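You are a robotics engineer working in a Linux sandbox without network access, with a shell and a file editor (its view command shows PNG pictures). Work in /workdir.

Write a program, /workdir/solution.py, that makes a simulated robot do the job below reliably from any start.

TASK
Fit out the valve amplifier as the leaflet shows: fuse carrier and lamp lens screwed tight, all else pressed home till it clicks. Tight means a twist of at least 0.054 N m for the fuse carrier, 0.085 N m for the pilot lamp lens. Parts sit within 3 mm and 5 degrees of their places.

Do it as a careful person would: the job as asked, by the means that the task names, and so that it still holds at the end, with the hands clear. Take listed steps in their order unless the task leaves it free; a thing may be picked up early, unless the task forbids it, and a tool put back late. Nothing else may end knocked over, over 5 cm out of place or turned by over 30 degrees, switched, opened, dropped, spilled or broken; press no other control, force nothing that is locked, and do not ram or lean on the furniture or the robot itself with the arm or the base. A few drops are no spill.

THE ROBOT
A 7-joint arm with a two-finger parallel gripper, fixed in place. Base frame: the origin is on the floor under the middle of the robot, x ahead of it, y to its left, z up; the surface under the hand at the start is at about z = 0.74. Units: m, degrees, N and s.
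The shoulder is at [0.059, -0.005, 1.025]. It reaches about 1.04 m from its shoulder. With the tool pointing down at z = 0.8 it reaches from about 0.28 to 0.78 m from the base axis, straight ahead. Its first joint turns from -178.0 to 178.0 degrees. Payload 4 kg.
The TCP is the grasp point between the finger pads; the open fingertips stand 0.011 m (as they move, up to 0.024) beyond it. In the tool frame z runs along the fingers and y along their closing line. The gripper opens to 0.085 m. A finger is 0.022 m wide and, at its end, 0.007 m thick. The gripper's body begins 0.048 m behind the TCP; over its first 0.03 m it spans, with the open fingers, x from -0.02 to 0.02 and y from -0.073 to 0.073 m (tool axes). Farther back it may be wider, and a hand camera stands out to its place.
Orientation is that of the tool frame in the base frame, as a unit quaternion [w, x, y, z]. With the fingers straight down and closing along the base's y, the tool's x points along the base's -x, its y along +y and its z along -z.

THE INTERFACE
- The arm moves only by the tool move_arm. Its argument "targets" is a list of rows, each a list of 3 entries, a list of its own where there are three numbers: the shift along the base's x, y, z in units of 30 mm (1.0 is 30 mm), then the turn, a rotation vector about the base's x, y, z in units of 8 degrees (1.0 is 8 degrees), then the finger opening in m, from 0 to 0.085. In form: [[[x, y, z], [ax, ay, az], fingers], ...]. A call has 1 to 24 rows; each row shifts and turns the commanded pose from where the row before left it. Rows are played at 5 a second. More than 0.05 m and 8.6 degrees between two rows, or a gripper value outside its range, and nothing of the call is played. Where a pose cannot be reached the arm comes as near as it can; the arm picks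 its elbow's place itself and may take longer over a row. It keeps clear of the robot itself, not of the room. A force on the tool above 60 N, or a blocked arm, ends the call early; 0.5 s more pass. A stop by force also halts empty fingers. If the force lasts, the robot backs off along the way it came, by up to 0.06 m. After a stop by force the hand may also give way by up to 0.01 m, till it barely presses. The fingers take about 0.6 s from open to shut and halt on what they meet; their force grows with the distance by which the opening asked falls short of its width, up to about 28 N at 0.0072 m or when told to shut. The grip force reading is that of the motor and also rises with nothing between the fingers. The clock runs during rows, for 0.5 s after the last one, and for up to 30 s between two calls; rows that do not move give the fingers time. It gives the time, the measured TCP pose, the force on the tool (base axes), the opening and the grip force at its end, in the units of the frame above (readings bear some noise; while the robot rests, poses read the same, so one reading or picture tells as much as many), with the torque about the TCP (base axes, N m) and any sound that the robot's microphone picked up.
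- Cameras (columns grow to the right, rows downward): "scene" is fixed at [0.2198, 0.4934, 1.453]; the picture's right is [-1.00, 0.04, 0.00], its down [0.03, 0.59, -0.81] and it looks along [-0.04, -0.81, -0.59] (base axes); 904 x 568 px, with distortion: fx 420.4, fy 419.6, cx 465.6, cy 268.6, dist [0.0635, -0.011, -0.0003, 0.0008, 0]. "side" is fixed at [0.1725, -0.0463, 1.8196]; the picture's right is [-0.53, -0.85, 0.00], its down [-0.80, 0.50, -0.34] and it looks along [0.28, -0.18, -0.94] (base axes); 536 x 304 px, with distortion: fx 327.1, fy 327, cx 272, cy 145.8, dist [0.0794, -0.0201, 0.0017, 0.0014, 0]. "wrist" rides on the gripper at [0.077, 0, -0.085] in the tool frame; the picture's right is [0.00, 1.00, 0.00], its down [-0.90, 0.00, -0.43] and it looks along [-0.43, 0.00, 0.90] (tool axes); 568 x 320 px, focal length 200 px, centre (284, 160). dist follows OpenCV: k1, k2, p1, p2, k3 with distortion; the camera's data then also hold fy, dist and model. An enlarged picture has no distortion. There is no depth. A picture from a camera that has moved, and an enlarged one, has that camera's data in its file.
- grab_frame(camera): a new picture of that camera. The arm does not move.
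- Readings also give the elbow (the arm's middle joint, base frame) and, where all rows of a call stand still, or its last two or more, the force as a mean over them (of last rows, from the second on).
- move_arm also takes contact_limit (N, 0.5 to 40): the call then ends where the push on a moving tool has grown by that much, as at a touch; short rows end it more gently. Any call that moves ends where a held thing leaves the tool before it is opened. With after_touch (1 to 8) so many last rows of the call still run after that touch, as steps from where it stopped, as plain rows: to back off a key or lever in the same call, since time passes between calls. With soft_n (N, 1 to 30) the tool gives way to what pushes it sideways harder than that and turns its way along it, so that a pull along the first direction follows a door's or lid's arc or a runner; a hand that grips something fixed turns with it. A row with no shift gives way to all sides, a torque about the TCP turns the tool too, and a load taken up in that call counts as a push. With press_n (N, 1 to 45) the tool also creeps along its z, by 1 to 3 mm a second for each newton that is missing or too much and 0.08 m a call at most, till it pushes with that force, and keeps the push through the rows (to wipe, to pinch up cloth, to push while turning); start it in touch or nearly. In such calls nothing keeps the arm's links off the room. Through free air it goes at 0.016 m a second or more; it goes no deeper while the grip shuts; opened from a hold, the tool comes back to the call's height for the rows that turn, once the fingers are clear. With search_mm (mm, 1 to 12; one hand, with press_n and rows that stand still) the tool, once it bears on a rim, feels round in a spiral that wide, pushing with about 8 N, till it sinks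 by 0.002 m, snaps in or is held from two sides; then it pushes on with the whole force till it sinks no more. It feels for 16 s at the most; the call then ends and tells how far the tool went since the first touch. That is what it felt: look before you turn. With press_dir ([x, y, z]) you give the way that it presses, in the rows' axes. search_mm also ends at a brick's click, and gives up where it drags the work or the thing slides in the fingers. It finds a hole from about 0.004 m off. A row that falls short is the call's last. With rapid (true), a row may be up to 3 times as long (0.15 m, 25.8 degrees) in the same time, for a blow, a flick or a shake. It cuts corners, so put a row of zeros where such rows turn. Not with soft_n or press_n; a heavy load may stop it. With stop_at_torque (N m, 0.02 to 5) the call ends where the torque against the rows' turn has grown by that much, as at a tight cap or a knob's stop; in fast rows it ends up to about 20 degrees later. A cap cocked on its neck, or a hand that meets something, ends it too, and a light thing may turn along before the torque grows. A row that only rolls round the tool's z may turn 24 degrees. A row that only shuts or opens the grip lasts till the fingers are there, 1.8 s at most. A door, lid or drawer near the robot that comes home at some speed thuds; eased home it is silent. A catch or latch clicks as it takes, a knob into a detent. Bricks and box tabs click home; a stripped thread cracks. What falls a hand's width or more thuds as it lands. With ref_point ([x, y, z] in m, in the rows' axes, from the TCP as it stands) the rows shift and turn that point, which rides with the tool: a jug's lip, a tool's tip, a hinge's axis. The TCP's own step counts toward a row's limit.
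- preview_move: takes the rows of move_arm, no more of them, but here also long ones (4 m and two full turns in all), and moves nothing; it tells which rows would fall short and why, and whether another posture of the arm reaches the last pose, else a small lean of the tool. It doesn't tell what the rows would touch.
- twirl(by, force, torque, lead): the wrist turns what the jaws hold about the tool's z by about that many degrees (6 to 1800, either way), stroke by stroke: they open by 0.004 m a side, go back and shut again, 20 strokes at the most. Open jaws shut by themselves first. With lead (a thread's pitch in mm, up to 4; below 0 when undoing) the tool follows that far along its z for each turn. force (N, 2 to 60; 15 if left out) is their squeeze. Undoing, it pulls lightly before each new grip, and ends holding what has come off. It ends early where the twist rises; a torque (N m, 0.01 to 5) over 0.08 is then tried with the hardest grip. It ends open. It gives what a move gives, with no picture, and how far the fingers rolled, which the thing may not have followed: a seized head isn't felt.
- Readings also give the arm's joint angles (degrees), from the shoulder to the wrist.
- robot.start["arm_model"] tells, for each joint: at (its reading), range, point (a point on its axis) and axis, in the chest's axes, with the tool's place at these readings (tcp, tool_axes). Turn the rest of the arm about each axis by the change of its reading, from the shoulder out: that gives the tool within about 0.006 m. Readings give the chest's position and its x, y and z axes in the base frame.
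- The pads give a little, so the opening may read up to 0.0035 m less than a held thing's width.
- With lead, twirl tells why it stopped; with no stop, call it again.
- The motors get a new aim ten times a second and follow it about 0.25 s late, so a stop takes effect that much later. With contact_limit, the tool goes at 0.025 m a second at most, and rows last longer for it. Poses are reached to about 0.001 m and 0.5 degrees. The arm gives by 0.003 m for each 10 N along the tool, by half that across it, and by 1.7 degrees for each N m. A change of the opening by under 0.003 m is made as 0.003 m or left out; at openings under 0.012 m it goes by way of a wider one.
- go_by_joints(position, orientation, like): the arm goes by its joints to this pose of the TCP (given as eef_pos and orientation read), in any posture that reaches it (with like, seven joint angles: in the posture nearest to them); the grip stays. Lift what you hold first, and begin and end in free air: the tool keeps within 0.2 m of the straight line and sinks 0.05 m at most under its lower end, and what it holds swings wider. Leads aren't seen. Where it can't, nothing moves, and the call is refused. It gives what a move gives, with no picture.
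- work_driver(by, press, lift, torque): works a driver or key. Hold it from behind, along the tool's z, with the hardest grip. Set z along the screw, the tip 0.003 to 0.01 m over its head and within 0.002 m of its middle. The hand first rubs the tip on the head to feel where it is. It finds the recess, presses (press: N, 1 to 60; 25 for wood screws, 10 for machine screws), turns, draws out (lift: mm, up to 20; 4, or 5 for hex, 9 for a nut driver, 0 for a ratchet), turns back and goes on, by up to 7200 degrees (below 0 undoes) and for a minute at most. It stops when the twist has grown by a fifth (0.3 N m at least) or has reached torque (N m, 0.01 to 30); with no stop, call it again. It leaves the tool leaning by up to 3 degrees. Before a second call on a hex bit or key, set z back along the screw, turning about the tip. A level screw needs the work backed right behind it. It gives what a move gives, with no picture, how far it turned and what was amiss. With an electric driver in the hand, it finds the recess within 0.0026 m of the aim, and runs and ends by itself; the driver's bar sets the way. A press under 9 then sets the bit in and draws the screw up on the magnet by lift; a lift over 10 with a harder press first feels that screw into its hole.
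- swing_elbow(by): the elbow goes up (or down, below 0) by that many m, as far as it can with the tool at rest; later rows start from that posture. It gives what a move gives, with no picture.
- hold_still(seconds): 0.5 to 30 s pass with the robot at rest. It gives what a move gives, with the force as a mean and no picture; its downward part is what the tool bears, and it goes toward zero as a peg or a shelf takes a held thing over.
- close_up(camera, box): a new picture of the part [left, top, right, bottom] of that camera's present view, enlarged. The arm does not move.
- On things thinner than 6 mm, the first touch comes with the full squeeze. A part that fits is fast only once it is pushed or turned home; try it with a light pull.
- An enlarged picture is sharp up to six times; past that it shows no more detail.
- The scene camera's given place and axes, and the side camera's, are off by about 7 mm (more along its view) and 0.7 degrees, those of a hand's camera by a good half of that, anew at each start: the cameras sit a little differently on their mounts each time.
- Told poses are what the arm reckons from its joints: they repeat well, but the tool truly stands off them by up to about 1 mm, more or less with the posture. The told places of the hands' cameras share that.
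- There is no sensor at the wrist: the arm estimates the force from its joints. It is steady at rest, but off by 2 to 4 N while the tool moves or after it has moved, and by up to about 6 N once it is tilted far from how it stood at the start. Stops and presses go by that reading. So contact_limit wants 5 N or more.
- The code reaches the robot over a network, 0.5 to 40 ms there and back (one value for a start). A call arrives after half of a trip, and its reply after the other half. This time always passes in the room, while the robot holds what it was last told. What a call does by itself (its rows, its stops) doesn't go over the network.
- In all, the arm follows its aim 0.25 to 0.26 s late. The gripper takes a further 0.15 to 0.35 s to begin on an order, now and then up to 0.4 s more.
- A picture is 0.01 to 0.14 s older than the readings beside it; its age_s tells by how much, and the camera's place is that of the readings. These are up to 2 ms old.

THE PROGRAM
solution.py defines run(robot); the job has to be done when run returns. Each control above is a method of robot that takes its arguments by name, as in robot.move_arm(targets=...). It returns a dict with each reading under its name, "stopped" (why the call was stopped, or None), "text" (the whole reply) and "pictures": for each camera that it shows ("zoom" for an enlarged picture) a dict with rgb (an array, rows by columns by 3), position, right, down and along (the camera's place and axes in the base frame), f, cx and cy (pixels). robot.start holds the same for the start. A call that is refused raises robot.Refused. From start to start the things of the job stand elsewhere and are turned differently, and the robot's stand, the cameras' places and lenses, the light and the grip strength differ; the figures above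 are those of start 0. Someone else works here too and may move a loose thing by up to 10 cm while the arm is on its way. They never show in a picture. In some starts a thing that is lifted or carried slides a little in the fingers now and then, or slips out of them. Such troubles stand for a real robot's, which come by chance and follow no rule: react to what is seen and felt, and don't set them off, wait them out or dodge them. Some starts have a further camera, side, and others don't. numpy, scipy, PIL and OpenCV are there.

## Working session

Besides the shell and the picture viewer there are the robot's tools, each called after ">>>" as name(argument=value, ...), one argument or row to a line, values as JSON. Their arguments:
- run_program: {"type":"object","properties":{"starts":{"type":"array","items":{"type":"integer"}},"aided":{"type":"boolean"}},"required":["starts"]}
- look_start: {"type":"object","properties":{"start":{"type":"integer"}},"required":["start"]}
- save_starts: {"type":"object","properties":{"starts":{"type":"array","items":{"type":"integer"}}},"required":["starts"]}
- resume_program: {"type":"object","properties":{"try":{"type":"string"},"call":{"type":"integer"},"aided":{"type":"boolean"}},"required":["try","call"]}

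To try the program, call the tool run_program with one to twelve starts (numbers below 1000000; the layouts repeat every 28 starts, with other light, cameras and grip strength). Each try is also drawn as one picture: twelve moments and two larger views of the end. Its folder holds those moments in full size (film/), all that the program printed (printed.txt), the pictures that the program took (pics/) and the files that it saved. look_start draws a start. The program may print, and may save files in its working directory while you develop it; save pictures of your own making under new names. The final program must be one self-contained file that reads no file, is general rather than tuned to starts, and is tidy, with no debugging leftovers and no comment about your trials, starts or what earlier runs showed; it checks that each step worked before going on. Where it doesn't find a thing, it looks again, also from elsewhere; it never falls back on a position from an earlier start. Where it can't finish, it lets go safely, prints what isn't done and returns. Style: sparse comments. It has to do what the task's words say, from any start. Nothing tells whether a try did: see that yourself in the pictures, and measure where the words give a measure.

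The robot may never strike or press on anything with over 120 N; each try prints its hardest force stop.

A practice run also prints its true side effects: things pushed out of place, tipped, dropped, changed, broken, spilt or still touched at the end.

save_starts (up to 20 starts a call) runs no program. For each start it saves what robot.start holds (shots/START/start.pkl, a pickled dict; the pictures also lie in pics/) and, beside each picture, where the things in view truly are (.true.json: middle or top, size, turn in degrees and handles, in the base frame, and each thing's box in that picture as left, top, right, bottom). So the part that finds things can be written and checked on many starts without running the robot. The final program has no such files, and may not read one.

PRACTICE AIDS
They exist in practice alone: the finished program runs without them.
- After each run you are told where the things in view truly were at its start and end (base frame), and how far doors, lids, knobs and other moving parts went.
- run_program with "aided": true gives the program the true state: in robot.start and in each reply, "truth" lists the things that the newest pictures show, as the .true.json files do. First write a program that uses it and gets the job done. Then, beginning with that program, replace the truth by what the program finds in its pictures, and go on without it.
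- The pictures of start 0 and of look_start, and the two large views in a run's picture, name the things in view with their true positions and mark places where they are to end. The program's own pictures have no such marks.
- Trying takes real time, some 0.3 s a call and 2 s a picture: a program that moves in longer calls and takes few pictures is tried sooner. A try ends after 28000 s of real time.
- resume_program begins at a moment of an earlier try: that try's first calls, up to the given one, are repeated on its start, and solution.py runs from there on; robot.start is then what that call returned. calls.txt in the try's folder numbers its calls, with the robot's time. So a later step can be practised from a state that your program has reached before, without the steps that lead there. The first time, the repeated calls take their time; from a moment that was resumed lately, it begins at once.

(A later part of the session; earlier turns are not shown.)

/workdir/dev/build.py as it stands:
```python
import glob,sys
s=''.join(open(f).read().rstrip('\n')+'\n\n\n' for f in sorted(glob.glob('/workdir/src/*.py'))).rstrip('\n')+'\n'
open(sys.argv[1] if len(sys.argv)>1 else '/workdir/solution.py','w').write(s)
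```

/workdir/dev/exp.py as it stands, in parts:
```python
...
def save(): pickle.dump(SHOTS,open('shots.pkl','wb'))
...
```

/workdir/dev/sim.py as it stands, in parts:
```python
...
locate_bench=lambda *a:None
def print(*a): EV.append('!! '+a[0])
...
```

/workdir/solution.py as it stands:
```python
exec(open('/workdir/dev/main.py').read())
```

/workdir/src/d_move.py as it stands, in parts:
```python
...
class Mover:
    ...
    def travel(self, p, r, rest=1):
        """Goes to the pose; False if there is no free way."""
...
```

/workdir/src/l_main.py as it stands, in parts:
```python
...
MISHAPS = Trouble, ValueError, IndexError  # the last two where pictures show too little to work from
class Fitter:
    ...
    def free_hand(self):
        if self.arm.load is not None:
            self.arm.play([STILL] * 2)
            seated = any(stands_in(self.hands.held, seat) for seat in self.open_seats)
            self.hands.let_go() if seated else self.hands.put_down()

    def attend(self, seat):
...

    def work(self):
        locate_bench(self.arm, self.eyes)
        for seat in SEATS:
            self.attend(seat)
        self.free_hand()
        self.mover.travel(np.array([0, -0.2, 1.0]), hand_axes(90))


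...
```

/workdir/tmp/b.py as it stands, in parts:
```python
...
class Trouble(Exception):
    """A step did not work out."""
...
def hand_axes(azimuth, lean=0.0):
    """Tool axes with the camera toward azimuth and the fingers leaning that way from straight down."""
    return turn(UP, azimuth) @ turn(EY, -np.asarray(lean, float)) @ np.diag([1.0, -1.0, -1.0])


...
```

View /workdir/tmp/a.png

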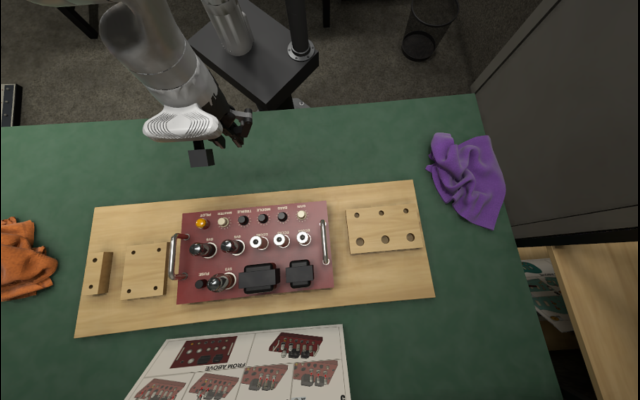

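>>> run_program(
  starts=[121,123,125],
  aided=true,
)

```text
start 121: the program ran to its end; ended at 434 s after 202 calls; force stops 0; side effects: none; picture: runs/029_start121/film.png
truly, at the start (base frame, m): valve shield middle [0.629, -0.05, 0.754], turned 136.0 degrees; small valve middle [0.812, -0.027, 0.79], turned -135.0 degrees; valve shield middle [0.602, 0.014, 0.754], turned 140.0 degrees; small valve middle [0.765, -0.074, 0.79], turned -135.0 degrees; fluted knob middle [0.322, -0.291, 0.749], turned 2.0 degrees; valve shield middle [0.734, 0.107, 0.754], turned 45.0 degrees; black-based power valve middle [0.861, -0.076, 0.797], turned -135.0 degrees; black-based power valve middle [0.768, -0.17, 0.797], turned -135.0 degrees; small valve middle [0.718, -0.12, 0.79], turned -135.0 degrees; brown-based rectifier valve middle [0.815, -0.123, 0.804], turned -135.0 degrees; fuse carrier middle [0.252, -0.669, 0.749], turned 107.0 degrees; pilot bulb middle [0.299, -0.61, 0.788], turned -135.0 degrees; fluted knob middle [0.362, -0.451, 0.763], turned -43.0 degrees; pilot lamp lens middle [0.336, -0.392, 0.769], turned 30.0 degrees; fluted knob middle [0.157, -0.454, 0.749], turned 61.0 degrees; fluted knob middle [0.137, -0.519, 0.749], turned 143.0 degrees
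truly, at the end (base frame, m): valve shield middle [0.629, -0.05, 0.754], turned 136.0 degrees; small valve middle [0.812, -0.027, 0.79], turned -135.0 degrees; valve shield middle [0.602, 0.014, 0.754], turned 140.0 degrees; small valve middle [0.765, -0.074, 0.79], turned -135.0 degrees; fluted knob middle [0.322, -0.291, 0.749], turned 2.0 degrees; valve shield middle [0.734, 0.107, 0.754], turned 45.0 degrees; black-based power valve middle [0.861, -0.076, 0.797], turned -135.0 degrees; black-based power valve middle [0.768, -0.17, 0.797], turned -135.0 degrees; small valve middle [0.718, -0.12, 0.79], turned -135.0 degrees; brown-based rectifier valve middle [0.815, -0.123, 0.804], turned -135.0 degrees; fuse carrier middle [0.543, -0.482, 0.804], turned 136.0 degrees; pilot bulb middle [0.444, -0.385, 0.814], turned -104.0 degrees; fluted knob middle [0.362, -0.451, 0.763], turned -43.0 degrees; pilot lamp lens middle [0.336, -0.392, 0.769], turned 30.0 degrees; fluted knob middle [0.157, -0.454, 0.749], turned 61.0 degrees; fluted knob middle [0.137, -0.519, 0.749], turned 143.0 degrees
17 open; {'fuse carrier, FUSE: something is in the way of the fuse carrier': 1}

start 123: the program ran to its end; ended at 438 s after 196 calls; force stops 0; side effects: none; picture: runs/029_start123/film.png
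truly, at the start (base frame, m): valve shield middle [0.615, -0.028, 0.754], turned -10.0 degrees; small valve middle [0.812, -0.027, 0.79], turned -135.0 degrees; valve shield middle [0.711, 0.127, 0.754], turned 91.0 degrees; small valve middle [0.765, -0.074, 0.79], turned -135.0 degrees; fluted knob middle [0.274, -0.405, 0.749], turned 134.0 degrees; valve shield middle [0.656, -0.095, 0.768], turned -26.0 degrees; black-based power valve middle [0.965, -0.085, 0.755], turned 32.0 degrees; black-based power valve middle [0.768, -0.17, 0.797], turned -135.0 degrees; small valve middle [0.718, -0.12, 0.79], turned -135.0 degrees; brown-based rectifier valve middle [0.815, -0.123, 0.804], turned -135.0 degrees; fuse carrier middle [0.317, -0.693, 0.757], turned -71.0 degrees; pilot bulb middle [0.299, -0.61, 0.788], turned -135.0 degrees; fluted knob middle [0.177, -0.425, 0.749], turned -52.0 degrees; pilot lamp lens middle [0.141, -0.511, 0.755], turned -30.0 degrees; fluted knob middle [0.209, -0.45, 0.749], turned -50.0 degrees; fluted knob middle [0.201, -0.601, 0.749], turned 180.0 degrees
truly, at the end (base frame, m): valve shield middle [0.615, -0.028, 0.754], turned -10.0 degrees; small valve middle [0.812, -0.027, 0.79], turned -135.0 degrees; valve shield middle [0.711, 0.127, 0.754], turned 91.0 degrees; small valve middle [0.765, -0.074, 0.79], turned -135.0 degrees; fluted knob middle [0.274, -0.405, 0.749], turned 134.0 degrees; valve shield middle [0.658, -0.097, 0.768], turned -42.0 degrees; black-based power valve middle [0.965, -0.085, 0.755], turned 32.0 degrees; black-based power valve middle [0.768, -0.17, 0.797], turned -135.0 degrees; small valve middle [0.718, -0.12, 0.79], turned -135.0 degrees; brown-based rectifier valve middle [0.815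, -0.123, 0.804], turned -135.0 degrees; fuse carrier middle [0.542, -0.482, 0.804], turned 42.0 degrees; pilot bulb middle [0.443, -0.385, 0.814], turned -104.0 degrees; fluted knob middle [0.177, -0.425, 0.749], turned -52.0 degrees; pilot lamp lens middle [0.141, -0.511, 0.755], turned -30.0 degrees; fluted knob middle [0.209, -0.45, 0.749], turned -50.0 degrees; fluted knob middle [0.201, -0.601, 0.749], turned 180.0 degrees
17 open; {'fuse carrier, FUSE: a fuse carrier seems to have been moved': 1}

start 125: the program ran to its end; ended at 575 s after 264 calls; force stops 0; side effects: none; picture: runs/029_start125/film.png
truly, at the start (base frame, m): valve shield middle [0.123, 0.619, 0.754], turned 149.0 degrees; small valve middle [0.168, 0.741, 0.79], turned -45.0 degrees; valve shield middle [0.07, 0.606, 0.754], turned -139.0 degrees; small valve middle [0.215, 0.694, 0.79], turned -45.0 degrees; fluted knob middle [0.517, 0.163, 0.749], turned -74.0 degrees; valve shield middle [0.052, 0.693, 0.754], turned -110.0 degrees; black-based power valve middle [0.369, 0.711, 0.769], turned 169.0 degrees; black-based power valve middle [0.409, 0.755, 0.769], turned -169.0 degrees; small valve middle [0.262, 0.648, 0.79], turned -45.0 degrees; brown-based rectifier valve middle [0.216, 0.518, 0.762], turned 166.0 degrees; fuse carrier middle [0.816, 0.202, 0.749], turned -4.0 degrees; pilot bulb middle [0.752, 0.228, 0.788], turned -45.0 degrees; fluted knob middle [0.488, 0.202, 0.749], turned -114.0 degrees; pilot lamp lens middle [0.53, 0.22, 0.755], turned -35.0 degrees; fluted knob middle [0.593, 0.119, 0.749], turned -78.0 degrees; fluted knob middle [0.63, 0.059, 0.749], turned -104.0 degrees
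truly, at the end (base frame, m): valve shield middle [0.123, 0.619, 0.754], turned 149.0 degrees; small valve middle [0.168, 0.741, 0.79], turned -45.0 degrees; valve shield middle [0.07, 0.606, 0.754], turned -139.0 degrees; small valve middle [0.215, 0.694, 0.79], turned -45.0 degrees; fluted knob middle [0.517, 0.163, 0.749], turned -74.0 degrees; valve shield middle [0.052, 0.693, 0.754], turned -110.0 degrees; black-based power valve middle [0.369, 0.711, 0.769], turned 169.0 degrees; black-based power valve middle [0.409, 0.755, 0.769], turned -169.0 degrees; small valve middle [0.262, 0.648, 0.79], turned -45.0 degrees; brown-based rectifier valve middle [0.217, 0.517, 0.761], turned 168.0 degrees; fuse carrier middle [0.623, 0.471, 0.804], turned 173.0 degrees; pilot bulb middle [0.527, 0.372, 0.814], turned -17.0 degrees; fluted knob middle [0.488, 0.202, 0.749], turned -114.0 degrees; pilot lamp lens middle [0.53, 0.22, 0.755], turned -35.0 degrees; fluted knob middle [0.593, 0.119, 0.749], turned -78.0 degrees; fluted knob middle [0.63, 0.059, 0.749], turned -104.0 degrees
17 open; {'fuse carrier, FUSE: the fingers missed the fuse carrier': 1}
```

```bash
cd /workdir; cp tmp/solution_028.py solution.py; for s in 121 123 125; do echo "--- $s"; awk '/== seat 1 /{f=1} f' runs/029_start$s/log.txt | grep -vE "^       " | awk '/PRINT/{for(i=n-4;i<n;i++) print "      >" buf[i]; print; next} /^    c[0-9]/{buf[n++]=$0; next} {print}' | cut -c1-210; done
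```

```text
--- 121
== seat 1 fuse carrier FUSE call 105 sim 201 real 167
  chassis [-0.05 -0.18  0.  ] -0.017
  examine #6 fuse carrie [460.8  -7.4 749.1] az  152 tilt  90.0 sc 0.33 err [-2.2  1.6  0.5] tilt 90.0/90 moved [-1.2  1.  -1. ] 4
  take tilt  75 cam+ w 18 open 29 h 32 lean  15 cost 4.6 at [446.5   0.1 769.3]
  confirm #7 region 0.36 off [ 2.3 -2.  -1.4] edge 0.30 off [ 0.5 -0.4  0. ] err [-2.2  1.6  0.5] tilt 90.0/90
      >    c116 t229 move_arm 24  p [442.9   1.1 821.8] F [ 3.  -0.5  0.3] w 29.6 J [-65, 69, 6, 31, 9, 82, 79] 
      >    c117 t231 move_arm 6  p [442.3   2.9 793.3] F [ 2.1 -0.9 -0.5] w 29.6 J [-64, 70, 6, 33, 10, 79, 82] 
      >    c119 t233 move_arm 5 {'contact_limit': 8} p [445.3   1.  778.9] F [ 2.5 -1.1  1.2] w 29.6 J [-64, 71, 6, 34, 10, 77, 82] ["stopped in row 5: the force on the tool changed by as much as was asked; the
      >    c120 t234 move_arm 4  p [441.6   2.7 793.8] F [2.4 0.3 1. ] w 29.6 J [-64, 70, 6, 33, 10, 79, 82] 
PRINT fuse carrier, FUSE: something is in the way of the fuse carrier
  chassis [-0.06  0.21  0.  ] -0.017
  examine #8 fuse carrie [461.7  -7.6 749.3] az  153 tilt  90.8 sc 0.21 err [-1.2  1.4  0.6] tilt 90.8/90 moved [ 1.  -0.2  0.2] 1
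  take tilt  75 cam- w 18 open 29 h 32 lean  16 cost 4.7 at [447.2  -0.1 769.3]
  confirm #9 region 0.45 off [ 0.6 -1.2 -1.7] edge 0.25 off [ 0.5 -1.1  0. ] err [-1.2  1.4  0.6] tilt 90.8/90
  put_down
  put at fuse carrie [-100.3 -230.3  749.4] az -150 tilt  89.9 sc 0.21
  examine #10 fuse carrie [-100.1 -229.1  749. ] az -150 tilt  89.5 sc 0.24 err [-1.6  0.7  0.3] tilt 89.5/90 moved [ 0.1  1.1 -0.3] 0
  take tilt  30 cam- w 18 open 29 h 33 lean  60 cost 3.7 at [-128.4 -245.4  764.3]
  confirm #11 region 0.43 off [ 0.6 -0.3 -0.5] edge 0.27 off [ 0.  -0.8  0. ] err [-1.6  0.7  0.3] tilt 89.5/90
  hover [136.7  66.2 837.1] lean 30 az 0
  held #12 | before err [0.2 1.1 0.9] tilt 0.1/2 |
  examine #13 fuse carrie [124.2  66.2 803.8] az -163 tilt   0.0 sc 0.28 err [-1.   0.5 -2.8] tilt 0.0/0 moved [-0.3 -0.1 -4.3] 1
  confirm #14 region 0.25 off [-0.6 -0.8 -0.4] edge 0.35 off [-1.  -1.4  0. ] err [-1.   0.5 -2.8] tilt 0.0/0
  done #15 err [-3.3  0.5  0.1] tilt 0.0/0
END sim 434 real 407 calls 202 cpu 35 wait {'go_by_joints': 4, 'hold_still': 1, 'grab_frame': 1, 'move_arm': 220, 'close_up': 35, 'swing_elbow': 20, 'twirl': 87}
--- 123
== seat 1 fuse carrier FUSE call 108 sim 198 real 163
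  chassis [0.16 0.26 0.  ] -0.005
  examine #6 fuse carrie [432.5  55.1 756.8] az  -28 tilt 112.2 sc 0.24 err [ 2.   1.2 -0.9] tilt 112.2/113 moved [ 0.7 -1.7  1.9] 10
  take tilt 110 cam- w 18 open 24 h 42 lean  14 cost 6.5 at [447.8  43.6 773. ]
  confirm #7 region 0.27 off [ 1.7 -0.5 -2.2] edge 0.25 off [ 0.7 -0.6  0. ] err [ 2.   1.2 -0.9] tilt 112.2/113
  put_down
  put at fuse carrie [-301.  -290.   749.6] az  -90 tilt  90.0 sc 0.24
  examine #8 fuse carrie [-294.2 -289.4  749.5] az  -90 tilt  89.8 sc 0.31 err [ 0.6  1.4 -1.1] tilt 89.8/90 moved [ 6.8  0.6 -0.1] 0
  take tilt  30 cam+ w 18 open 34 h 33 lean  60 cost 3.3 at [-294.3 -322.   764.7]
  confirm #9 region 0.11 off [-4.9 -0.6 -2.1] edge 0.13 off [0.4 5.9 0. ] err [ 0.6  1.4 -1.1] tilt 89.8/90
      >    c139 t262 move_arm 1  p [-301.  -249.8  852.5] F [-0.5  0.7 -1.8] w 35.1 J [-16, 66, -33, 45, 8, 94, -50] 
      >    c140 t264 swing_elbow  {'by': 0.15} p [-301.7 -250.2  852.4] F [-1.6  2.3 -1.7] w 35.7 J [-13, 64, -21, 45, -2, 94, -45] ['out of reach, approached as far as the arm can: row 1']
      >    c141 t269 move_arm 24  p [-278.7 -314.2  833.5] F [ 1.8 -1.  -2. ] w 35.1 J [28, 53, -16, 105, 79, 74, 10] 
      >    c142 t272 move_arm 9  p [-294.6 -339.6  774.7] F [-0.   0.6 -0.3] w 35.1 J [33, 61, -15, 110, 91, 72, 12] 
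PRINT fuse carrier, FUSE: a fuse carrier seems to have been moved
  chassis [0.09 0.19 0.  ] -0.02
  examine #10 fuse carrie [-294.2 -289.5  749.7] az  -90 tilt  91.7 sc 0.27 err [ 0.6  1.3 -0.9] tilt 91.7/90 moved [-0.  -0.1  0.2] 2
  take tilt  45 cam- w 18 open 34 h 34 lean  47 cost 5.1 at [-294.1 -319.   767.2]
  hover [131.   50.7 832.5] lean 45 az -60
  held #11 | before err [0.7 0.9 0.5] tilt 0.4/2 |
  examine #12 fuse carrie [123.6  65.6 807.1] az  -37 tilt   0.0 sc 0.25 err [ 1.4  1.4 -0.6] tilt 0.0/0 moved [ 1.5 -0.3 -1.2] 1
  confirm #13 region 0.26 off [ 0.2 -0.4 -3.8] edge 0.44 off [0.3 0.3 0. ] err [ 1.4  1.4 -0.6] tilt 0.0/0
  done #14 err [-0.1  1.9 -0.9] tilt 0.0/0
END sim 438 real 391 calls 196 cpu 36 wait {'go_by_joints': 3, 'hold_still': 1, 'grab_frame': 1, 'move_arm': 202, 'close_up': 35, 'swing_elbow': 29, 'twirl': 84}
--- 125
== seat 1 fuse carrier FUSE call 108 sim 214 real 194
  chassis [-0.12 -0.07  0.  ] -0.003
  examine #6 fuse carrie [448.4  12.3 749.4] az  -48 tilt  91.0 sc 0.30 err [ 1.7 -1.4  0.9] tilt 91.0/90 moved [ 1.  -0.4 -1.2] 4
  take tilt 130 cam+ w 18 open 73 h 42 lean  39 cost 6.5 at [452.7  11.8 768. ]
  confirm #7 region 0.37 off [-0.3  0.5 -1.7] edge 0.26 off [0.3 0.5 0. ] err [ 1.7 -1.4  0.9] tilt 91.0/90
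      >    c122 t245 move_arm 4 {'contact_limit': 8} p [451.3  12.6 768. ] F [-0.5  0.9  2.4] w 73.3 J [33, 84, 33, 18, 6, 73, -84] 
      >    c123 t246 move_arm 1  p [451.   12.9 767.3] F [-0.3  1.3  1.7] w 23.9 J [33, 84, 33, 18, 6, 73, -84] 
      >    c124 t248 move_arm 1  p [451.3  13.  768.4] F [-0.5  1.6  1.5] w 73.9 J [33, 84, 33, 18, 6, 73, -84] 
      >    c125 t250 move_arm 5  p [439.1  13.9 783.8] F [0.1 0.7 1.1] w 73.9 J [35, 82, 33, 21, 6, 73, -84] 
PRINT fuse carrier, FUSE: the fingers missed the fuse carrier
  survey
  survey #8 found 18/18
  chassis [-0.4  -0.35  0.  ] -0.006
  examine #9 fuse carrie [451.1  20.4 749.5] az  -48 tilt  90.9 sc 0.18 err [ 1.7 -1.8  0.1] tilt 90.9/90 moved [ 0.9  0.6 -1.1] 7
  take tilt  90 cam- w 18 open 24 h 32 lean  15 cost 6.0 at [454.4   8.6 769.6]
  confirm #10 region 0.36 off [-0.7  2.2 -1.9] edge 0.29 off [0.1 0.7 0. ] err [ 1.7 -1.8  0.1] tilt 90.9/90
  put_down
  put at fuse carrie [-250.5 -290.1  749. ] az  -90 tilt  89.9 sc 0.18
  examine #11 fuse carrie [-249.8 -288.7  750. ] az  -88 tilt  92.8 sc 0.21 err [ 1.9 -0.5  1.6] tilt 92.8/90 moved [0.7 1.3 1. ] 4
  take tilt  30 cam- w 18 open 29 h 32 lean  63 cost 4.1 at [-248.7 -320.7  762.7]
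  confirm #12 region 0.42 off [-0.1 -1.2 -1.1] edge 0.24 off [-0.4 -1.5  0. ] err [ 1.9 -0.5  1.6] tilt 92.8/90
  hover [131.7  55.5 835.2] lean 30 az -45
  held #13 | before err [ 1.4 -2.5 -0. ] tilt 0.3/4 |
  examine #14 fuse carrie [121.1  66.1 804.7] az  -25 tilt   0.0 sc 0.38 err [ 1.2 -1.  -1.8] tilt 0.0/0 moved [ 0.1  0.6 -2.4] 1
  confirm #15 region 0.25 off [ 0.5  0.5 -0.9] edge 0.47 off [ 0.6 -0.7  0. ] err [ 1.2 -1.  -1.8] tilt 0.0/0
  done #16 err [ 1.7 -1.5  0.3] tilt 0.0/0
END sim 575 real 517 calls 264 cpu 49 wait {'go_by_joints': 3, 'hold_still': 1, 'grab_frame': 1, 'move_arm': 305, 'close_up': 47, 'swing_elbow': 28, 'twirl': 81}
```

```bash
cd /workdir; cat src/c_arm.py; ls tmp | head -80; ls pics | head
```

```text
# ---------------------------------------------------------------- arm

UPPER_ARM, FOREARM, WRIST_TO_TCP = 0.4208, 0.3144, 0.3095
JOINT_LOW = np.array([-175, -126, -175, 2, -175, -117, -175])
JOINT_HIGH = np.array([175, 126, 175, 145, 175, 117, 175])
JOINT_MARGIN = np.array([15, 10, 10, 12, 12, 6, 12])
FLANGE = np.diag([-1.0, -1.0, 1.0])
FULL_OPEN = 0.085
STILL = np.zeros(3), np.zeros(3)


class Kinematics:
    """The arm as a shoulder, an elbow and a wrist, in the bench frame."""

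    def __init__(self, shoulder, yaw):
        self.shoulder = shoulder
        self.base = turn(UP, yaw)

    def forward(self, q):
        r = self.base @ turn(UP, q[..., 0]) @ turn(EY, q[..., 1]) @ turn(UP, -q[..., 2])
        p = self.shoulder + UPPER_ARM * r[..., 2]
        r = r @ turn(EY, q[..., 3])
        p = p + FOREARM * r[..., 2]
        r = r @ turn(UP, -q[..., 4]) @ turn(EY, q[..., 5]) @ turn(UP, -q[..., 6]) @ FLANGE
        return p + WRIST_TO_TCP * r[..., 2], r

    def elbow(self, q):
        return self.shoulder + UPPER_ARM * (self.base @ turn(UP, q[..., 0]) @ turn(EY, q[..., 1]))[..., 2]

    def inverse(self, p, r, roll=0.0):
        """Joint angles for poses, the fifth near roll, and by how many degrees they keep inside their range."""
        w = (p - WRIST_TO_TCP * r[..., 2] - self.shoulder) @ self.base
        d = np.linalg.norm(w, axis=-1)
        bend = (d ** 2 - UPPER_ARM ** 2 - FOREARM ** 2) / (2 * UPPER_ARM * FOREARM)
        q4 = np.arccos(np.clip(bend, -1, 1))
        q2 = np.arccos(w[..., 2] / d) - np.arctan2(FOREARM * np.sin(q4), UPPER_ARM + FOREARM * np.cos(q4))
        forearm = self.base @ turn(UP, bearing(w)) @ turn(EY, np.degrees(q2 + q4))
        hand = np.swapaxes(forearm, -1, -2) @ r @ FLANGE
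        side = np.where(np.abs(wrap(bearing(hand[..., 2]) + roll)) > 101, -1.0, 1.0)
        q5 = -np.arctan2(side * hand[..., 1, 2], side * hand[..., 0, 2])
        q6 = side * np.arccos(np.clip(hand[..., 2, 2], -1, 1))
        q7 = -np.arctan2(side * hand[..., 2, 1], -side * hand[..., 2, 0])
        q = np.degrees(np.stack([np.radians(bearing(w)), q2, 0 * q2, q4, q5, q6, q7], -1))
        room = (np.minimum(q - JOINT_LOW, JOINT_HIGH - q) - JOINT_MARGIN).min(-1)
        return q, room - 100 * np.maximum(bend - 1, 0)

    def room_beside(self, p, r, q):
        """The room at poses close to those of q; none if the wrist would have to swing round."""
        near, room = self.inverse(p, r)
        return np.where(np.abs(near - q).max(-1) < 60, room, -90)


class Arm:
    """The robot's controls, with poses in the bench frame."""

    def __init__(self, robot):
        self.robot = robot
        self.reading = robot.start
        self.opening = FULL_OPEN
        self.snapped = False
        self.load = None  # the held part, in the tool frame
        self.origin, self.axes = np.zeros(3), np.eye(3)
        self.offset = np.zeros(3)  # of the hand's own reckoning from the camera's
        self.aim = self.p, self.r
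        self.set_bench(np.zeros(3), 0.0)

    def set_bench(self, origin, yaw):
        p, r = self.origin + self.axes @ self.aim[0], self.axes @ self.aim[1]
        self.origin, self.yaw, self.axes = np.asarray(origin, float), yaw, turn(UP, yaw)
        self.aim = (p - self.origin) @ self.axes, self.axes.T @ r
        start = self.robot.start
        points = np.array(start["arm_model"]["point"])
        shoulder = np.array(start["chest position"]) + [points[0, 0], points[0, 1], points[1, 2]]
        self.kin = Kinematics((shoulder - self.origin) @ self.axes, -yaw)

    @property
    def p(self):
        return (np.array(self.reading["eef_pos"]) - self.origin) @ self.axes - self.offset

    @property
    def r(self):
        return self.axes.T @ Rotation.from_quat(np.roll(self.reading["orientation"], -1)).as_matrix()

    @property
    def q(self):
        return np.array(self.reading["joint angles"])

    @property
    def force(self):
        return np.array(self.reading.get("mean force", self.reading["force"])) @ self.axes

    @property
    def width(self):
        return self.reading["width"]

    def learn(self, p):
        """Takes note that a seat has drawn the tool to where the camera puts p."""
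        change = 0.5 * (self.p - p).clip(-0.002, 0.002) * [1, 1, 0]
        self.offset = self.offset + change
        self.aim = self.aim[0] - change, self.aim[1]

    def ask(self, name, **arguments):
        try:
            reply = getattr(self.robot, name)(**arguments)
        except self.robot.Refused as refusal:
            raise Trouble(f"{name} was refused: {refusal}") from refusal
        self.snapped |= any(line.startswith("heard") and "snap" in line for line in reply["text"].split("\n"))
        return reply

    def call(self, name, **arguments):
        self.reading = self.ask(name, **arguments)
        self.sync()
        return self.reading

    def sync(self):
        """Takes the measured pose for the commanded one, as it is in free air."""
        self.aim = self.p, self.r

    def play(self, steps, **options):
        """Plays (shift, turn) steps from the commanded pose; tells why they ended early, if they did."""
        for i in range(0, len(steps), 24):
            p, r = self.aim
            rows = []
            for shift, spin in steps[i:i + 24]:
                rows.append([(self.axes @ shift / 0.03).tolist(), (self.axes @ spin / 8).tolist(), float(self.opening)])
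                p, r = p + shift, Rotation.from_rotvec(spin, degrees=True).as_matrix() @ r
            reply = self.call("move_arm", targets=rows, **options)
            if self.load is not None and self.width < 0.004:
                kind, self.load = self.load.kind, None
                raise Lost(f"the {kind.name} slipped out")
            if reply["stopped"] or "out of reach" in reply["text"]:
                return reply["stopped"] or "out of reach"
            if "press_n" not in options:
                self.aim = p, r
        return None

    def follow(self, legs, rest=1, **options):
        """Plays legs of poses and a step length one after the other, easing in and out of each."""
        steps, (p, r) = [], self.aim
        for poses, step in legs:
            ps, rs = (np.array(x) for x in zip((p, r), *poses))
            spins = rotvec(rs[1:] @ np.swapaxes(rs[:-1], 1, 2))
            cost = np.maximum(np.linalg.norm(np.diff(ps, axis=0), axis=1) / step, np.linalg.norm(spins, axis=1) / 8.2)
            marks = np.r_[0, np.cumsum(cost + 1e-9)]
            paces = np.r_[0.5, np.ones(int(marks[-1])), 0.5] if marks[-1] > 0.5 else np.ones(1)
            for s in np.cumsum(paces) / paces.sum() * marks[-1]:
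                i = min(np.searchsorted(marks, s) - 1, len(cost) - 1)
                t = (s - marks[i]) / (marks[i + 1] - marks[i])
                p_next = ps[i] + t * (ps[i + 1] - ps[i])
                r_next = Rotation.from_rotvec(t * spins[i], degrees=True).as_matrix() @ rs[i]
                steps.append((p_next - p, rotvec(r_next @ r.T)))
                p, r = p_next, r_next
        return self.play(steps + [STILL] * rest, **options)

    def line(self, p, r=None, step=0.01, **options):
        return self.follow([([(p, self.aim[1] if r is None else r)], step)], **options)

    def fingers(self, opening):
        self.opening = min(opening, FULL_OPEN)
        self.play([STILL])

    def by_joints(self, p, r):
        quaternion = np.roll(Rotation.from_matrix(self.axes @ r).as_quat(), 1)
        return self.call("go_by_joints", position=(self.origin + self.axes @ p).tolist(),
                         orientation=quaternion.tolist(), like=self.kin.inverse(p, r)[0].tolist())


a.png
a.txt
b.png
b.py
b.txt
c1.txt
c2.txt
cal0.pkl
ends_shield.pkl
f0a.txt
f0b.txt
f1a.txt
f1b.txt
he0.npy
m.png
mc1.txt
mc2.txt
mem.txt
ortho.png
p0.txt
p1.txt
s0.txt
s1.txt
sa.txt
sb.txt
shield_true.pkl
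small.pkl
solution_021.py
solution_025.py
solution_028.py
src_019
src_v1
w.png
wa.txt
wb.txt
```

```bash
cd /workdir; cat src/j_scout.py src/d_eyes.py
```

```text
# ---------------------------------------------------------------- keeping track of the parts


def grounded(part):
    """Raises a part that seems to be sunk in the table or the board."""
    lowest = min(part.skin(), key=lambda point: point[2])
    on_board = lowest[2] > BOARD - 0.005 and (np.abs(lowest[:2]) < box(BLOCKS["board"])[1][:2]).all()
    return part.moved(max((BOARD if on_board else TABLE) - lowest[2], 0) * UP)


class Scout:
    """Finds the loose parts and measures how they lie."""

    def __init__(self, eyes):
        self.eyes, self.arm, self.world = eyes, eyes.arm, eyes.mover.world
        self.cast, self.doubted, self.swing = None, None, 0
        self.lettering = None

    def change_sides(self):
        """Later looks are from other sides than the last ones."""
        self.swing = {0: 25, 25: -25, -25: 0}[self.swing]

    def follow_chassis(self):
        """Notices, by its lettering, how far the chassis has been nudged since the first such look."""
        eyes, step = self.eyes, 0.00025
        if not eyes.mover.travel(*eyes.pose_for(LABELS.mean(0), 0.25, 90, 30, above=12), rest=2):
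            return
        view = eyes.wrist(LABELS.mean(0), 0.15)
        self.lettering = self.lettering or [fine_marks(view, label, (0.016, 0.005), step) for label in LABELS]
        found = [peak(cv2.matchTemplate(fine_marks(view, label, (0.031, 0.020), step), pattern, cv2.TM_CCOEFF_NORMED))
                 for label, pattern in zip(LABELS, self.lettering)]
        shifts = np.array([np.r_[spot * step, 0] for spot, _ in found])
        if min(score for _, score in found) > 0.7 and abs(shifts[1, 0] - shifts[0, 0]) < MM:
            r = turn(UP, bearing(np.diff(LABELS + shifts, axis=0)[0]))
            self.world.place_chassis((LABELS + shifts - LABELS @ r.T).mean(0), r)

    def survey(self, seats):
        """Looks the whole bench over for the parts of these seats."""
        world = self.world
        placed = [part for part in world.loose if any(stands_in(part, seat) for seat in seats)]
        wanted = [seat.home.kind for seat in seats if not any(stands_in(part, seat) for part in placed)]
        world.unseen = UNSEEN
        views = []
        for x, y, sides in SURVEY:
            for azimuth, tilt in sides:
                toward = slant(azimuth + self.swing, tilt)
                with contextlib.suppress(Unreachable):
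                    views.append(self.eyes.go_and_see(np.array([x, y, 0.76]), toward, 0.33, 0.33))
        if len(views) < 8:
            raise Trouble("the bench cannot be looked over")
        self.cast = colour_cast(views[::4], world)
        views = [sort_pixels(view, world, self.cast) for view in views]
        found, world.heaps = find_parts(views, world, wanted, world.fitted + placed)
        world.loose, world.unseen = placed + found, []

    def look(self, part, toward=None):
        span = max(0.07, 1.25 * np.hypot(part.kind.length, 2 * part.kind.radius))
        if toward is None:
            view = self.eyes.wrist(part.middle, span)
        else:
            view = self.eyes.go_and_see(part.middle, toward, 0.2, span, part)
        return sort_pixels(view, self.world, self.cast)

    def others(self, part):
        return [other for other in self.world.loose + self.world.fitted if other is not part]

    def guesses(self, part, views, rounds=2):
        """The poses near this one, one each way round, that agree best with the colours seen."""
        if part.kind is HANDLE:
            return [climb_handle(part, views)]
        score = resting_score(part.kind, views, self.world)
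        for _ in range(rounds):
            shifts = np.array([0, 4, -4, 0, 4, -4 if part.kind is not FUSE else FUSE.peg / MM])
            middles = part.middle + shifts[:, None] * MM * part.axis
            poses = climb(score, middles, np.repeat([part.axis, -part.axis], 3, 0), 0.003, 8, 8)
            parts = [Part.about(part.kind, *pose) for pose in zip(*poses)]
            parts = [max(same, key=lambda option: option.score) for same in (parts[:3], parts[3:])]
            part = max(parts, key=lambda option: option.score)
        return parts

    def refine(self, part, expected, views, others):
        """Sets a part on the edges seen, and square on the bench if it nearly stands."""
        chance = np.random.default_rng(0)
        starts = [part, expected] + [Part(part.kind, hole + rise * UP, part.frame if part.kind is HANDLE else np.eye(3))
                                     for hole, play in holes_for(part.kind) for rise in np.arange(0, play + MM, 0.003)]
        best = max((snap_to_edges(start, views, others=others) for start in starts
                    if np.linalg.norm(start.middle - part.middle) < 0.007 and start.axis @ part.axis > 0.9),
                   key=lambda option: option.score)
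        for shift, spin in chance.normal(size=(16, 2, 3)):
            trial = snap_to_edges(best.moved(1.2 * MM * shift, 0.07 * spin), views, reach=3, others=others)
            best = max(best, trial, key=lambda option: option.score)
        plumb = UP * np.sign(best.axis[2])
        if angle_between(best.axis, plumb) > np.degrees(0.0032 / best.kind.length):
            return best
        best = best.moved(np.zeros(3), np.cross(best.axis, plumb))
        return snap_to_edges(best, views, spins=[UP] * (best.kind is HANDLE), reach=1, others=others)

    def measure(self, part, views):
        """The part as the views show it, whichever end is up; None if it is not there."""
        guesses = self.guesses(part, views)
        for elsewhere in find_parts(views, self.world, [part.kind], self.others(part))[0]:
            if elsewhere.score > max(0.3, *(guess.score + 0.08 for guess in guesses)):
                guesses = self.guesses(elsewhere, views)
        best, test = max(guess.score for guess in guesses), END_TESTS.get(part.kind)
        if best < (0.3 if part.kind is FUSE else 0.5 * LEAST_SCORE):  # a knob looks like the fuse carrier's cap
            return None
        options = []
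        for guess in guesses:
            if test or guess.score > best - 0.2:
                sharp = self.refine(guess, part, views, self.others(part))
                options.append((guess.score + 2 * sharp.score + (test(sharp, views) if test else 0), sharp))
        return grounded(max(options, key=lambda option: option[0])[1])

    def examine(self, part, again=True):
        """Measures a loose part from close by."""
        side = self.swing + (bearing(part.axis) if abs(part.axis[2]) < 0.9 else 0)
        sides = (side, 45), (side + (90 if abs(side) > 90 else -90), 40), (side + 180, 45)
        seen = self.measure(part, [self.look(part, slant(*side)) for side in sides])
        if seen is None or seen.score < 0.09:
            raise Lost(f"a {part.kind.name} is not where it was")
        self.world.loose[self.world.loose.index(part)] = seen
        if again and (np.linalg.norm(seen.middle - part.middle) > 0.018 or abs(seen.axis @ part.axis) < 0.7):
            return self.examine(seen, again=False)
        return seen

    def confirm(self, part):
        """Makes sure, from where the hand is, that the part still lies as it was measured."""
        if self.doubted is not None and np.linalg.norm(self.doubted.middle - part.middle) < 0.002:
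            return
        view = self.look(part)
        colours = max(guess.score for guess in self.guesses(part, [view], rounds=1))
        edges = snap_to_edges(part, [view], (EX, EY), [], reach=1.5, others=self.others(part)).score
        if colours < -0.2 or edges < max(0.45 * part.score, 0.08):
            self.doubted = part
            raise Trouble(f"a {part.kind.name} seems to have been moved")

# ---------------------------------------------------------------- cameras


class View:
    """A picture with its camera's place and axes in the bench frame."""

    def __init__(self, picture, arm, mount=None):
        self.picture, self.rgb = picture, picture["rgb"]
        self.focal = np.array([picture["f"], picture.get("fy", picture["f"])])
        self.centre = np.array([picture["cx"], picture["cy"]]) - 0.5
        self.dist = picture.get("dist")
        self.place(arm.origin, arm.axes, np.zeros(6) if mount is None else mount)

    def place(self, origin, bench_axes, mount):
        u, _, v = np.linalg.svd(np.array([self.picture[k] for k in ("right", "down", "along")]).T)
        told = u @ v
        self.at = (self.picture["position"] + told @ mount[:3] - origin) @ bench_axes
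        self.axes = bench_axes.T @ told @ Rotation.from_rotvec(mount[3:]).as_matrix()
        return self

    def soft(self):
        return cv2.GaussianBlur(np.sqrt(self.rgb.astype(np.float32) + 2), (0, 0), 0.9)

    def project(self, points):
        local = (points - self.at) @ self.axes
        xy = local[..., :2] / np.maximum(local[..., 2:], 1e-3)
        if self.dist is not None:
            k1, k2, p1, p2, k3 = self.dist
            x, y = xy[..., 0], xy[..., 1]
            rr = np.minimum(x * x + y * y, 3.0)
            gain = 1 + rr * (k1 + rr * (k2 + rr * k3))
            xy = np.stack([x * gain + 2 * p1 * x * y + p2 * (rr + 2 * x * x),
                           y * gain + p1 * (rr + 2 * y * y) + 2 * p2 * x * y], -1)
        return xy * self.focal + self.centre

    def rays(self, pixels):
        xy = (np.asarray(pixels, float) - self.centre) / self.focal
        if self.dist is not None:
            xy = cv2.undistortPoints(xy.reshape(-1, 1, 2), np.eye(3), np.asarray(self.dist)).reshape(xy.shape)
        return np.concatenate([xy, np.ones(xy.shape[:-1] + (1,))], -1) @ self.axes.T

    def on_level(self, pixels, z):
        rays = self.rays(pixels)
        return self.at + rays * (z - self.at[2]) / np.minimum(rays[..., 2:], -1e-3)

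    def inside(self, pixels, border=0):
        h, w = self.rgb.shape[:2]
        u, v = pixels[..., 0], pixels[..., 1]
        return (u >= border) & (u <= w - 1 - border) & (v >= border) & (v <= h - 1 - border)

    def flatten(self, image, middle, half, step):
        """The picture as a map of the level plane through middle; rows run along y."""
        xs, ys = (np.arange(-round(h / step), round(h / step) + 1) * step for h in half)
        grid = np.stack([*np.meshgrid(xs, ys), np.zeros((len(ys), len(xs)))], -1) + middle
        uv = self.project(grid).astype(np.float32)
        return cv2.remap(image, uv[..., 0], uv[..., 1], cv2.INTER_LINEAR), self.inside(uv)


class Eyes:
    """Takes pictures, and knows how the hand camera truly sits."""

    def __init__(self, mover):
        self.mover, self.arm = mover, mover.arm
        arm = self.arm
        self.mount = np.zeros(6)
        self.wide = arm.robot.start["pictures"]["wrist"]
        self.size = np.array(self.wide["rgb"].shape[1::-1])
        self.told = View(self.wide, arm, self.mount)
        self.told = (self.told.at - arm.p) @ arm.r, arm.r.T @ self.told.axes

    @property
    def in_tool(self):
        at, axes = self.told
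        return at + axes @ self.mount[:3], axes @ Rotation.from_rotvec(self.mount[3:]).as_matrix()

    def pose_for(self, point, distance, azimuth, lean, above=0.0, aside=0.0):
        """A tool pose that shows the point so many degrees above and beside the picture's middle."""
        at, axes = self.in_tool
        r = hand_axes(azimuth, lean)
        sight = unit(np.stack([np.tan(np.radians(aside)), -np.tan(np.radians(above)), np.ones_like(above)], -1))
        offset = at + np.asarray(distance)[..., None] * sight @ axes.T
        return point - (r @ offset[..., None])[..., 0], r

    def go_and_see(self, point, toward, distance, span, part=None):
        """A picture of the point from as near to the direction toward as the arm can come."""
        arm, mover = self.arm, self.mover
        wide = span > 0.8 * distance
        grid = np.meshgrid([1, 1.25, 1.6], np.arange(-30, 211, 15), np.arange(-30, 71, 10),
                           [16] if wide else [8, 22], [0] if wide else [-25, 0, 25])
        far, azimuth, lean, above, aside = (g.ravel().astype(float) for g in grid)
        p, r = self.pose_for(point, far * distance, azimuth, lean, above, aside)
        q, room = arm.kin.inverse(p, r)
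        sight = unit(p + r @ self.in_tool[0] - point)
        cost = (angle_between(sight, toward) + 25 * (far - 1) + 0.1 * np.abs(aside)
                + 0.06 * np.abs(q - arm.q).max(-1) + 0.04 * np.abs(q[:, 4:] * [1, 0, 1]).max(-1))
        order = np.argsort(cost + 1e3 * (room <= 0))[:min(400, (room > 0).sum())]
        if part is not None:
            path = point + sight[order, None] * np.arange(part.kind.radius + 0.004, 0.12, 0.006)[:, None]
            cost[order] += 40 * (mover.world.distance(path, reach=0.01, without=part).min(1) < 0.005)
            order = order[np.argsort(cost[order])]
        for i in order[mover.gaps(p[order], r[order], q[order], mover.balls) > BERTH + 5 * MM][:8]:
            if mover.travel(p[i], r[i], rest=2):
                return self.wrist(point, span)
        raise Unreachable("no place to look from")

    def wrist(self, point=None, span=None):
        """A picture from the hand; with a point, enlarged so that it shows a ball of that span there."""
        arm = self.arm
        if point is None:
            picture = arm.ask("grab_frame", camera="wrist")["pictures"]["wrist"]
        else:
            at, axes = self.in_tool
            local = ((point - arm.p) @ arm.r - at) @ axes
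            focal = self.wide["f"]
            stretch = np.linalg.norm(local) / local[2]
            zoom = np.clip(self.size[1] * local[2] / (focal * span * stretch), 1.01, 6)
            half = self.size / 2 / zoom
            middle = np.clip(local[:2] / local[2] * focal + self.size / 2, half, self.size - half)
            box = np.r_[middle - half, middle + half]
            picture = arm.ask("close_up", camera="wrist", box=box.tolist())["pictures"]["zoom"]
        view = View(picture, arm, self.mount)
        view.hand = arm.p + arm.offset, arm.r, arm.width
        return view

    def fixed(self, camera):
        return View(self.arm.ask("grab_frame", camera=camera)["pictures"][camera], self.arm)
```

```bash
cd /workdir; python3 - <<'E'
import glob,numpy as np
from PIL import Image,ImageDraw
out=Image.new('RGB',(1704,1280))
for i,d in enumerate(sorted(glob.glob('runs/028*'))):
    best=None
    for f in sorted(glob.glob(d+'/pics/*.png'))[:130]:
        im=Image.open(f).convert('RGB')
        if im.size!=(568,320): continue
        a=np.array(im.resize((142,80))).astype(float); m=((a.min(2)>0.78*a.max(2))&(a.min(2)>110)).mean()
        if best is None or m>best[0]: best=m,im,f
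    ImageDraw.Draw(best[1]).text((4,4),best[2],fill=(0,255,255)); out.paste(best[1],(i%3*568,i//3*320))
out.save('tmp/a.png')
E
```

```text
(no output)
```

View /workdir/tmp/a.png

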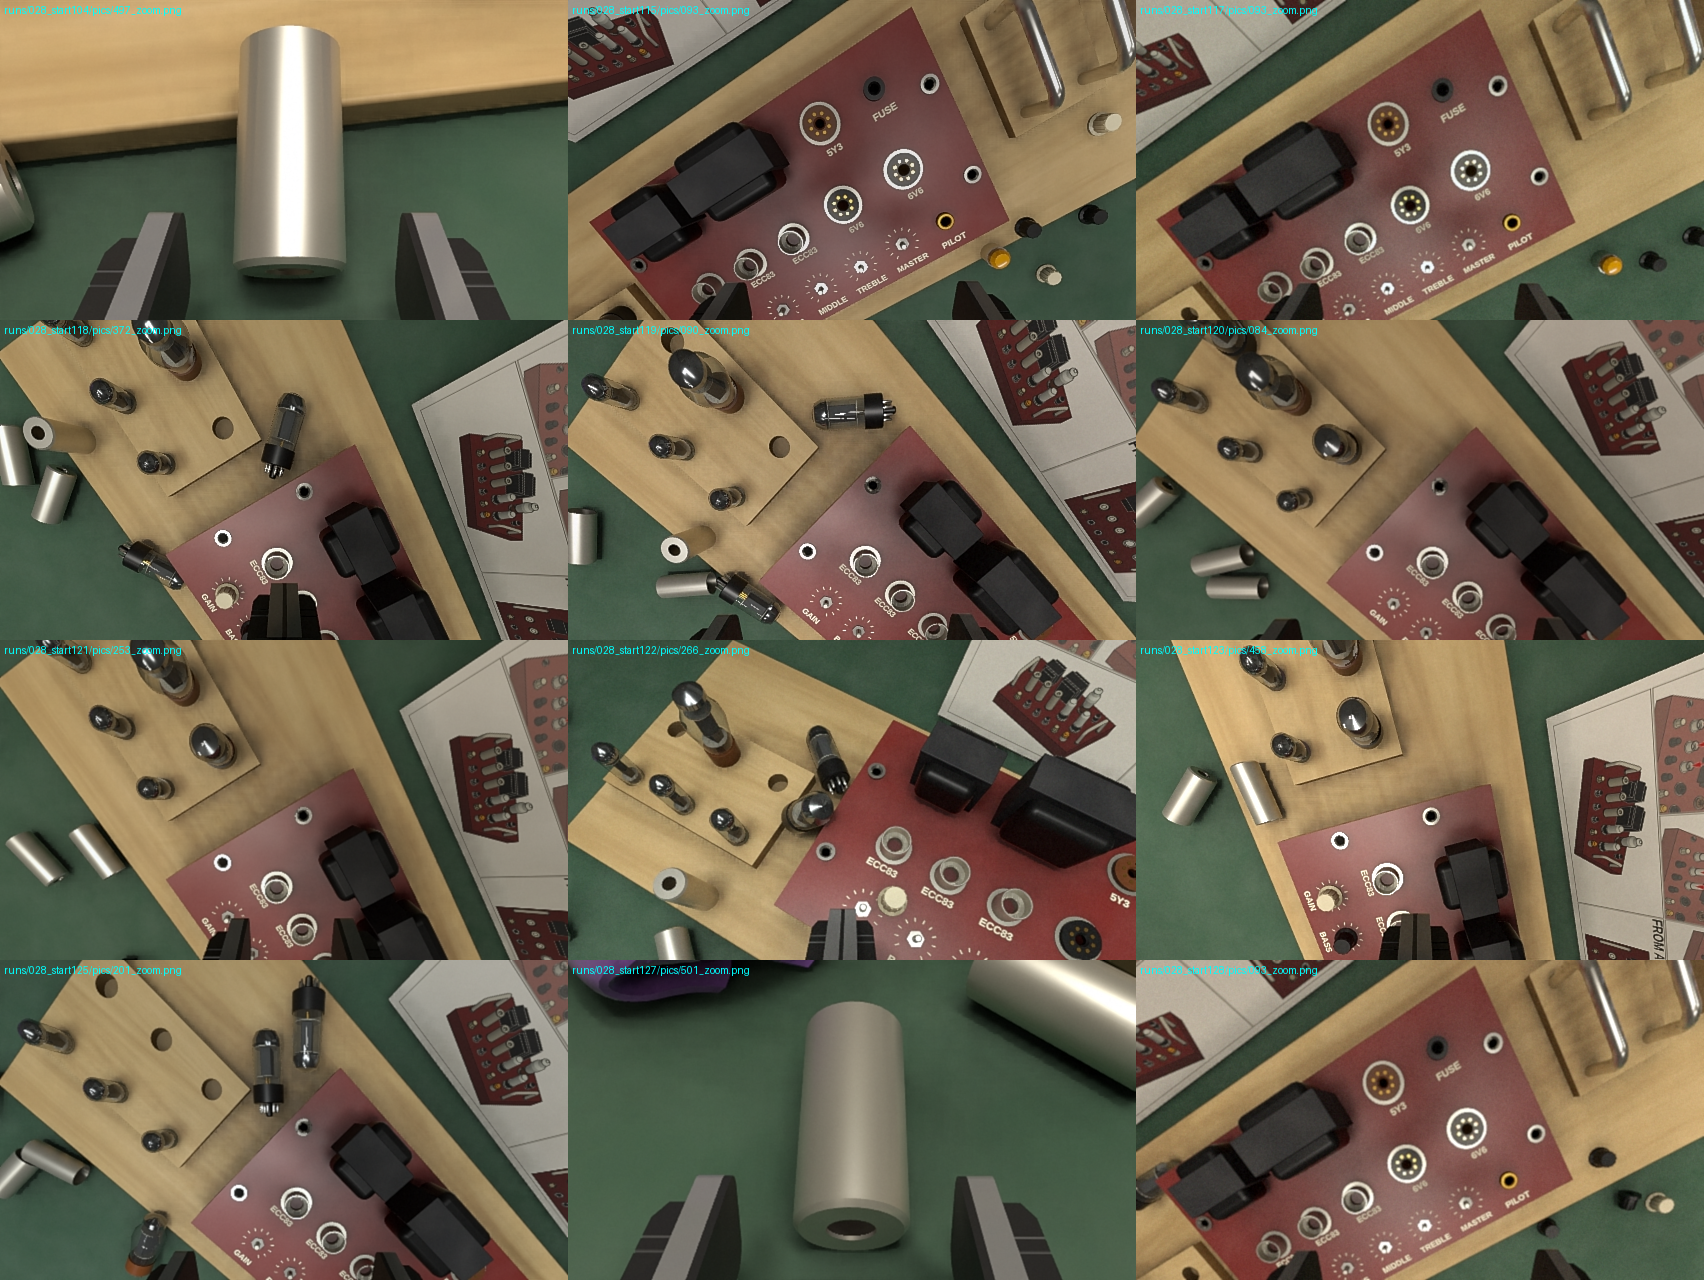

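```bash
cd /workdir; python3 - <<'E'
p='src/l_main.py'; s=open(p).read()
old='''    def work(self):
        locate_bench(self.arm, self.eyes)
        for seat in SEATS:
            self.attend(seat)
        self.free_hand()
        self.mover.travel(np.array([0, -0.2, 1.0]), hand_axes(90))
'''
new='''    def withdraw(self):
        for _ in range(3):
            with contextlib.suppress(*MISHAPS):
                self.free_hand()
                if self.mover.travel(np.array([0, -0.2, 1.0]), hand_axes(90)):
                    return
        raise Trouble("the hand could not be drawn back")

    def work(self):
        locate_bench(self.arm, self.eyes)
        for seat in SEATS:
            self.attend(seat)
        self.withdraw()
'''
assert old in s; open(p,'w').write(s.replace(old,new))
E
echo '{"cached":0,"limit":4500,"same":4}' > dev/cfg.json; python3 dev/sim.py '[(0,0,0)]' -q 2>&1 | tail -3 | cut -c1-300; python3 dev/build.py; awk 'length>120' solution.py | wc -l; python3 -c "import solution; print(solution.run)"; cp solution.py tmp/solution_030.py; grep -n "open(\|truth\|pickle\|/workdir" solution.py
```

```text
== 0 0 0 open 0 cpu 20 motion 621
0
<function run at 0x7f2bf997d8a0>
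```

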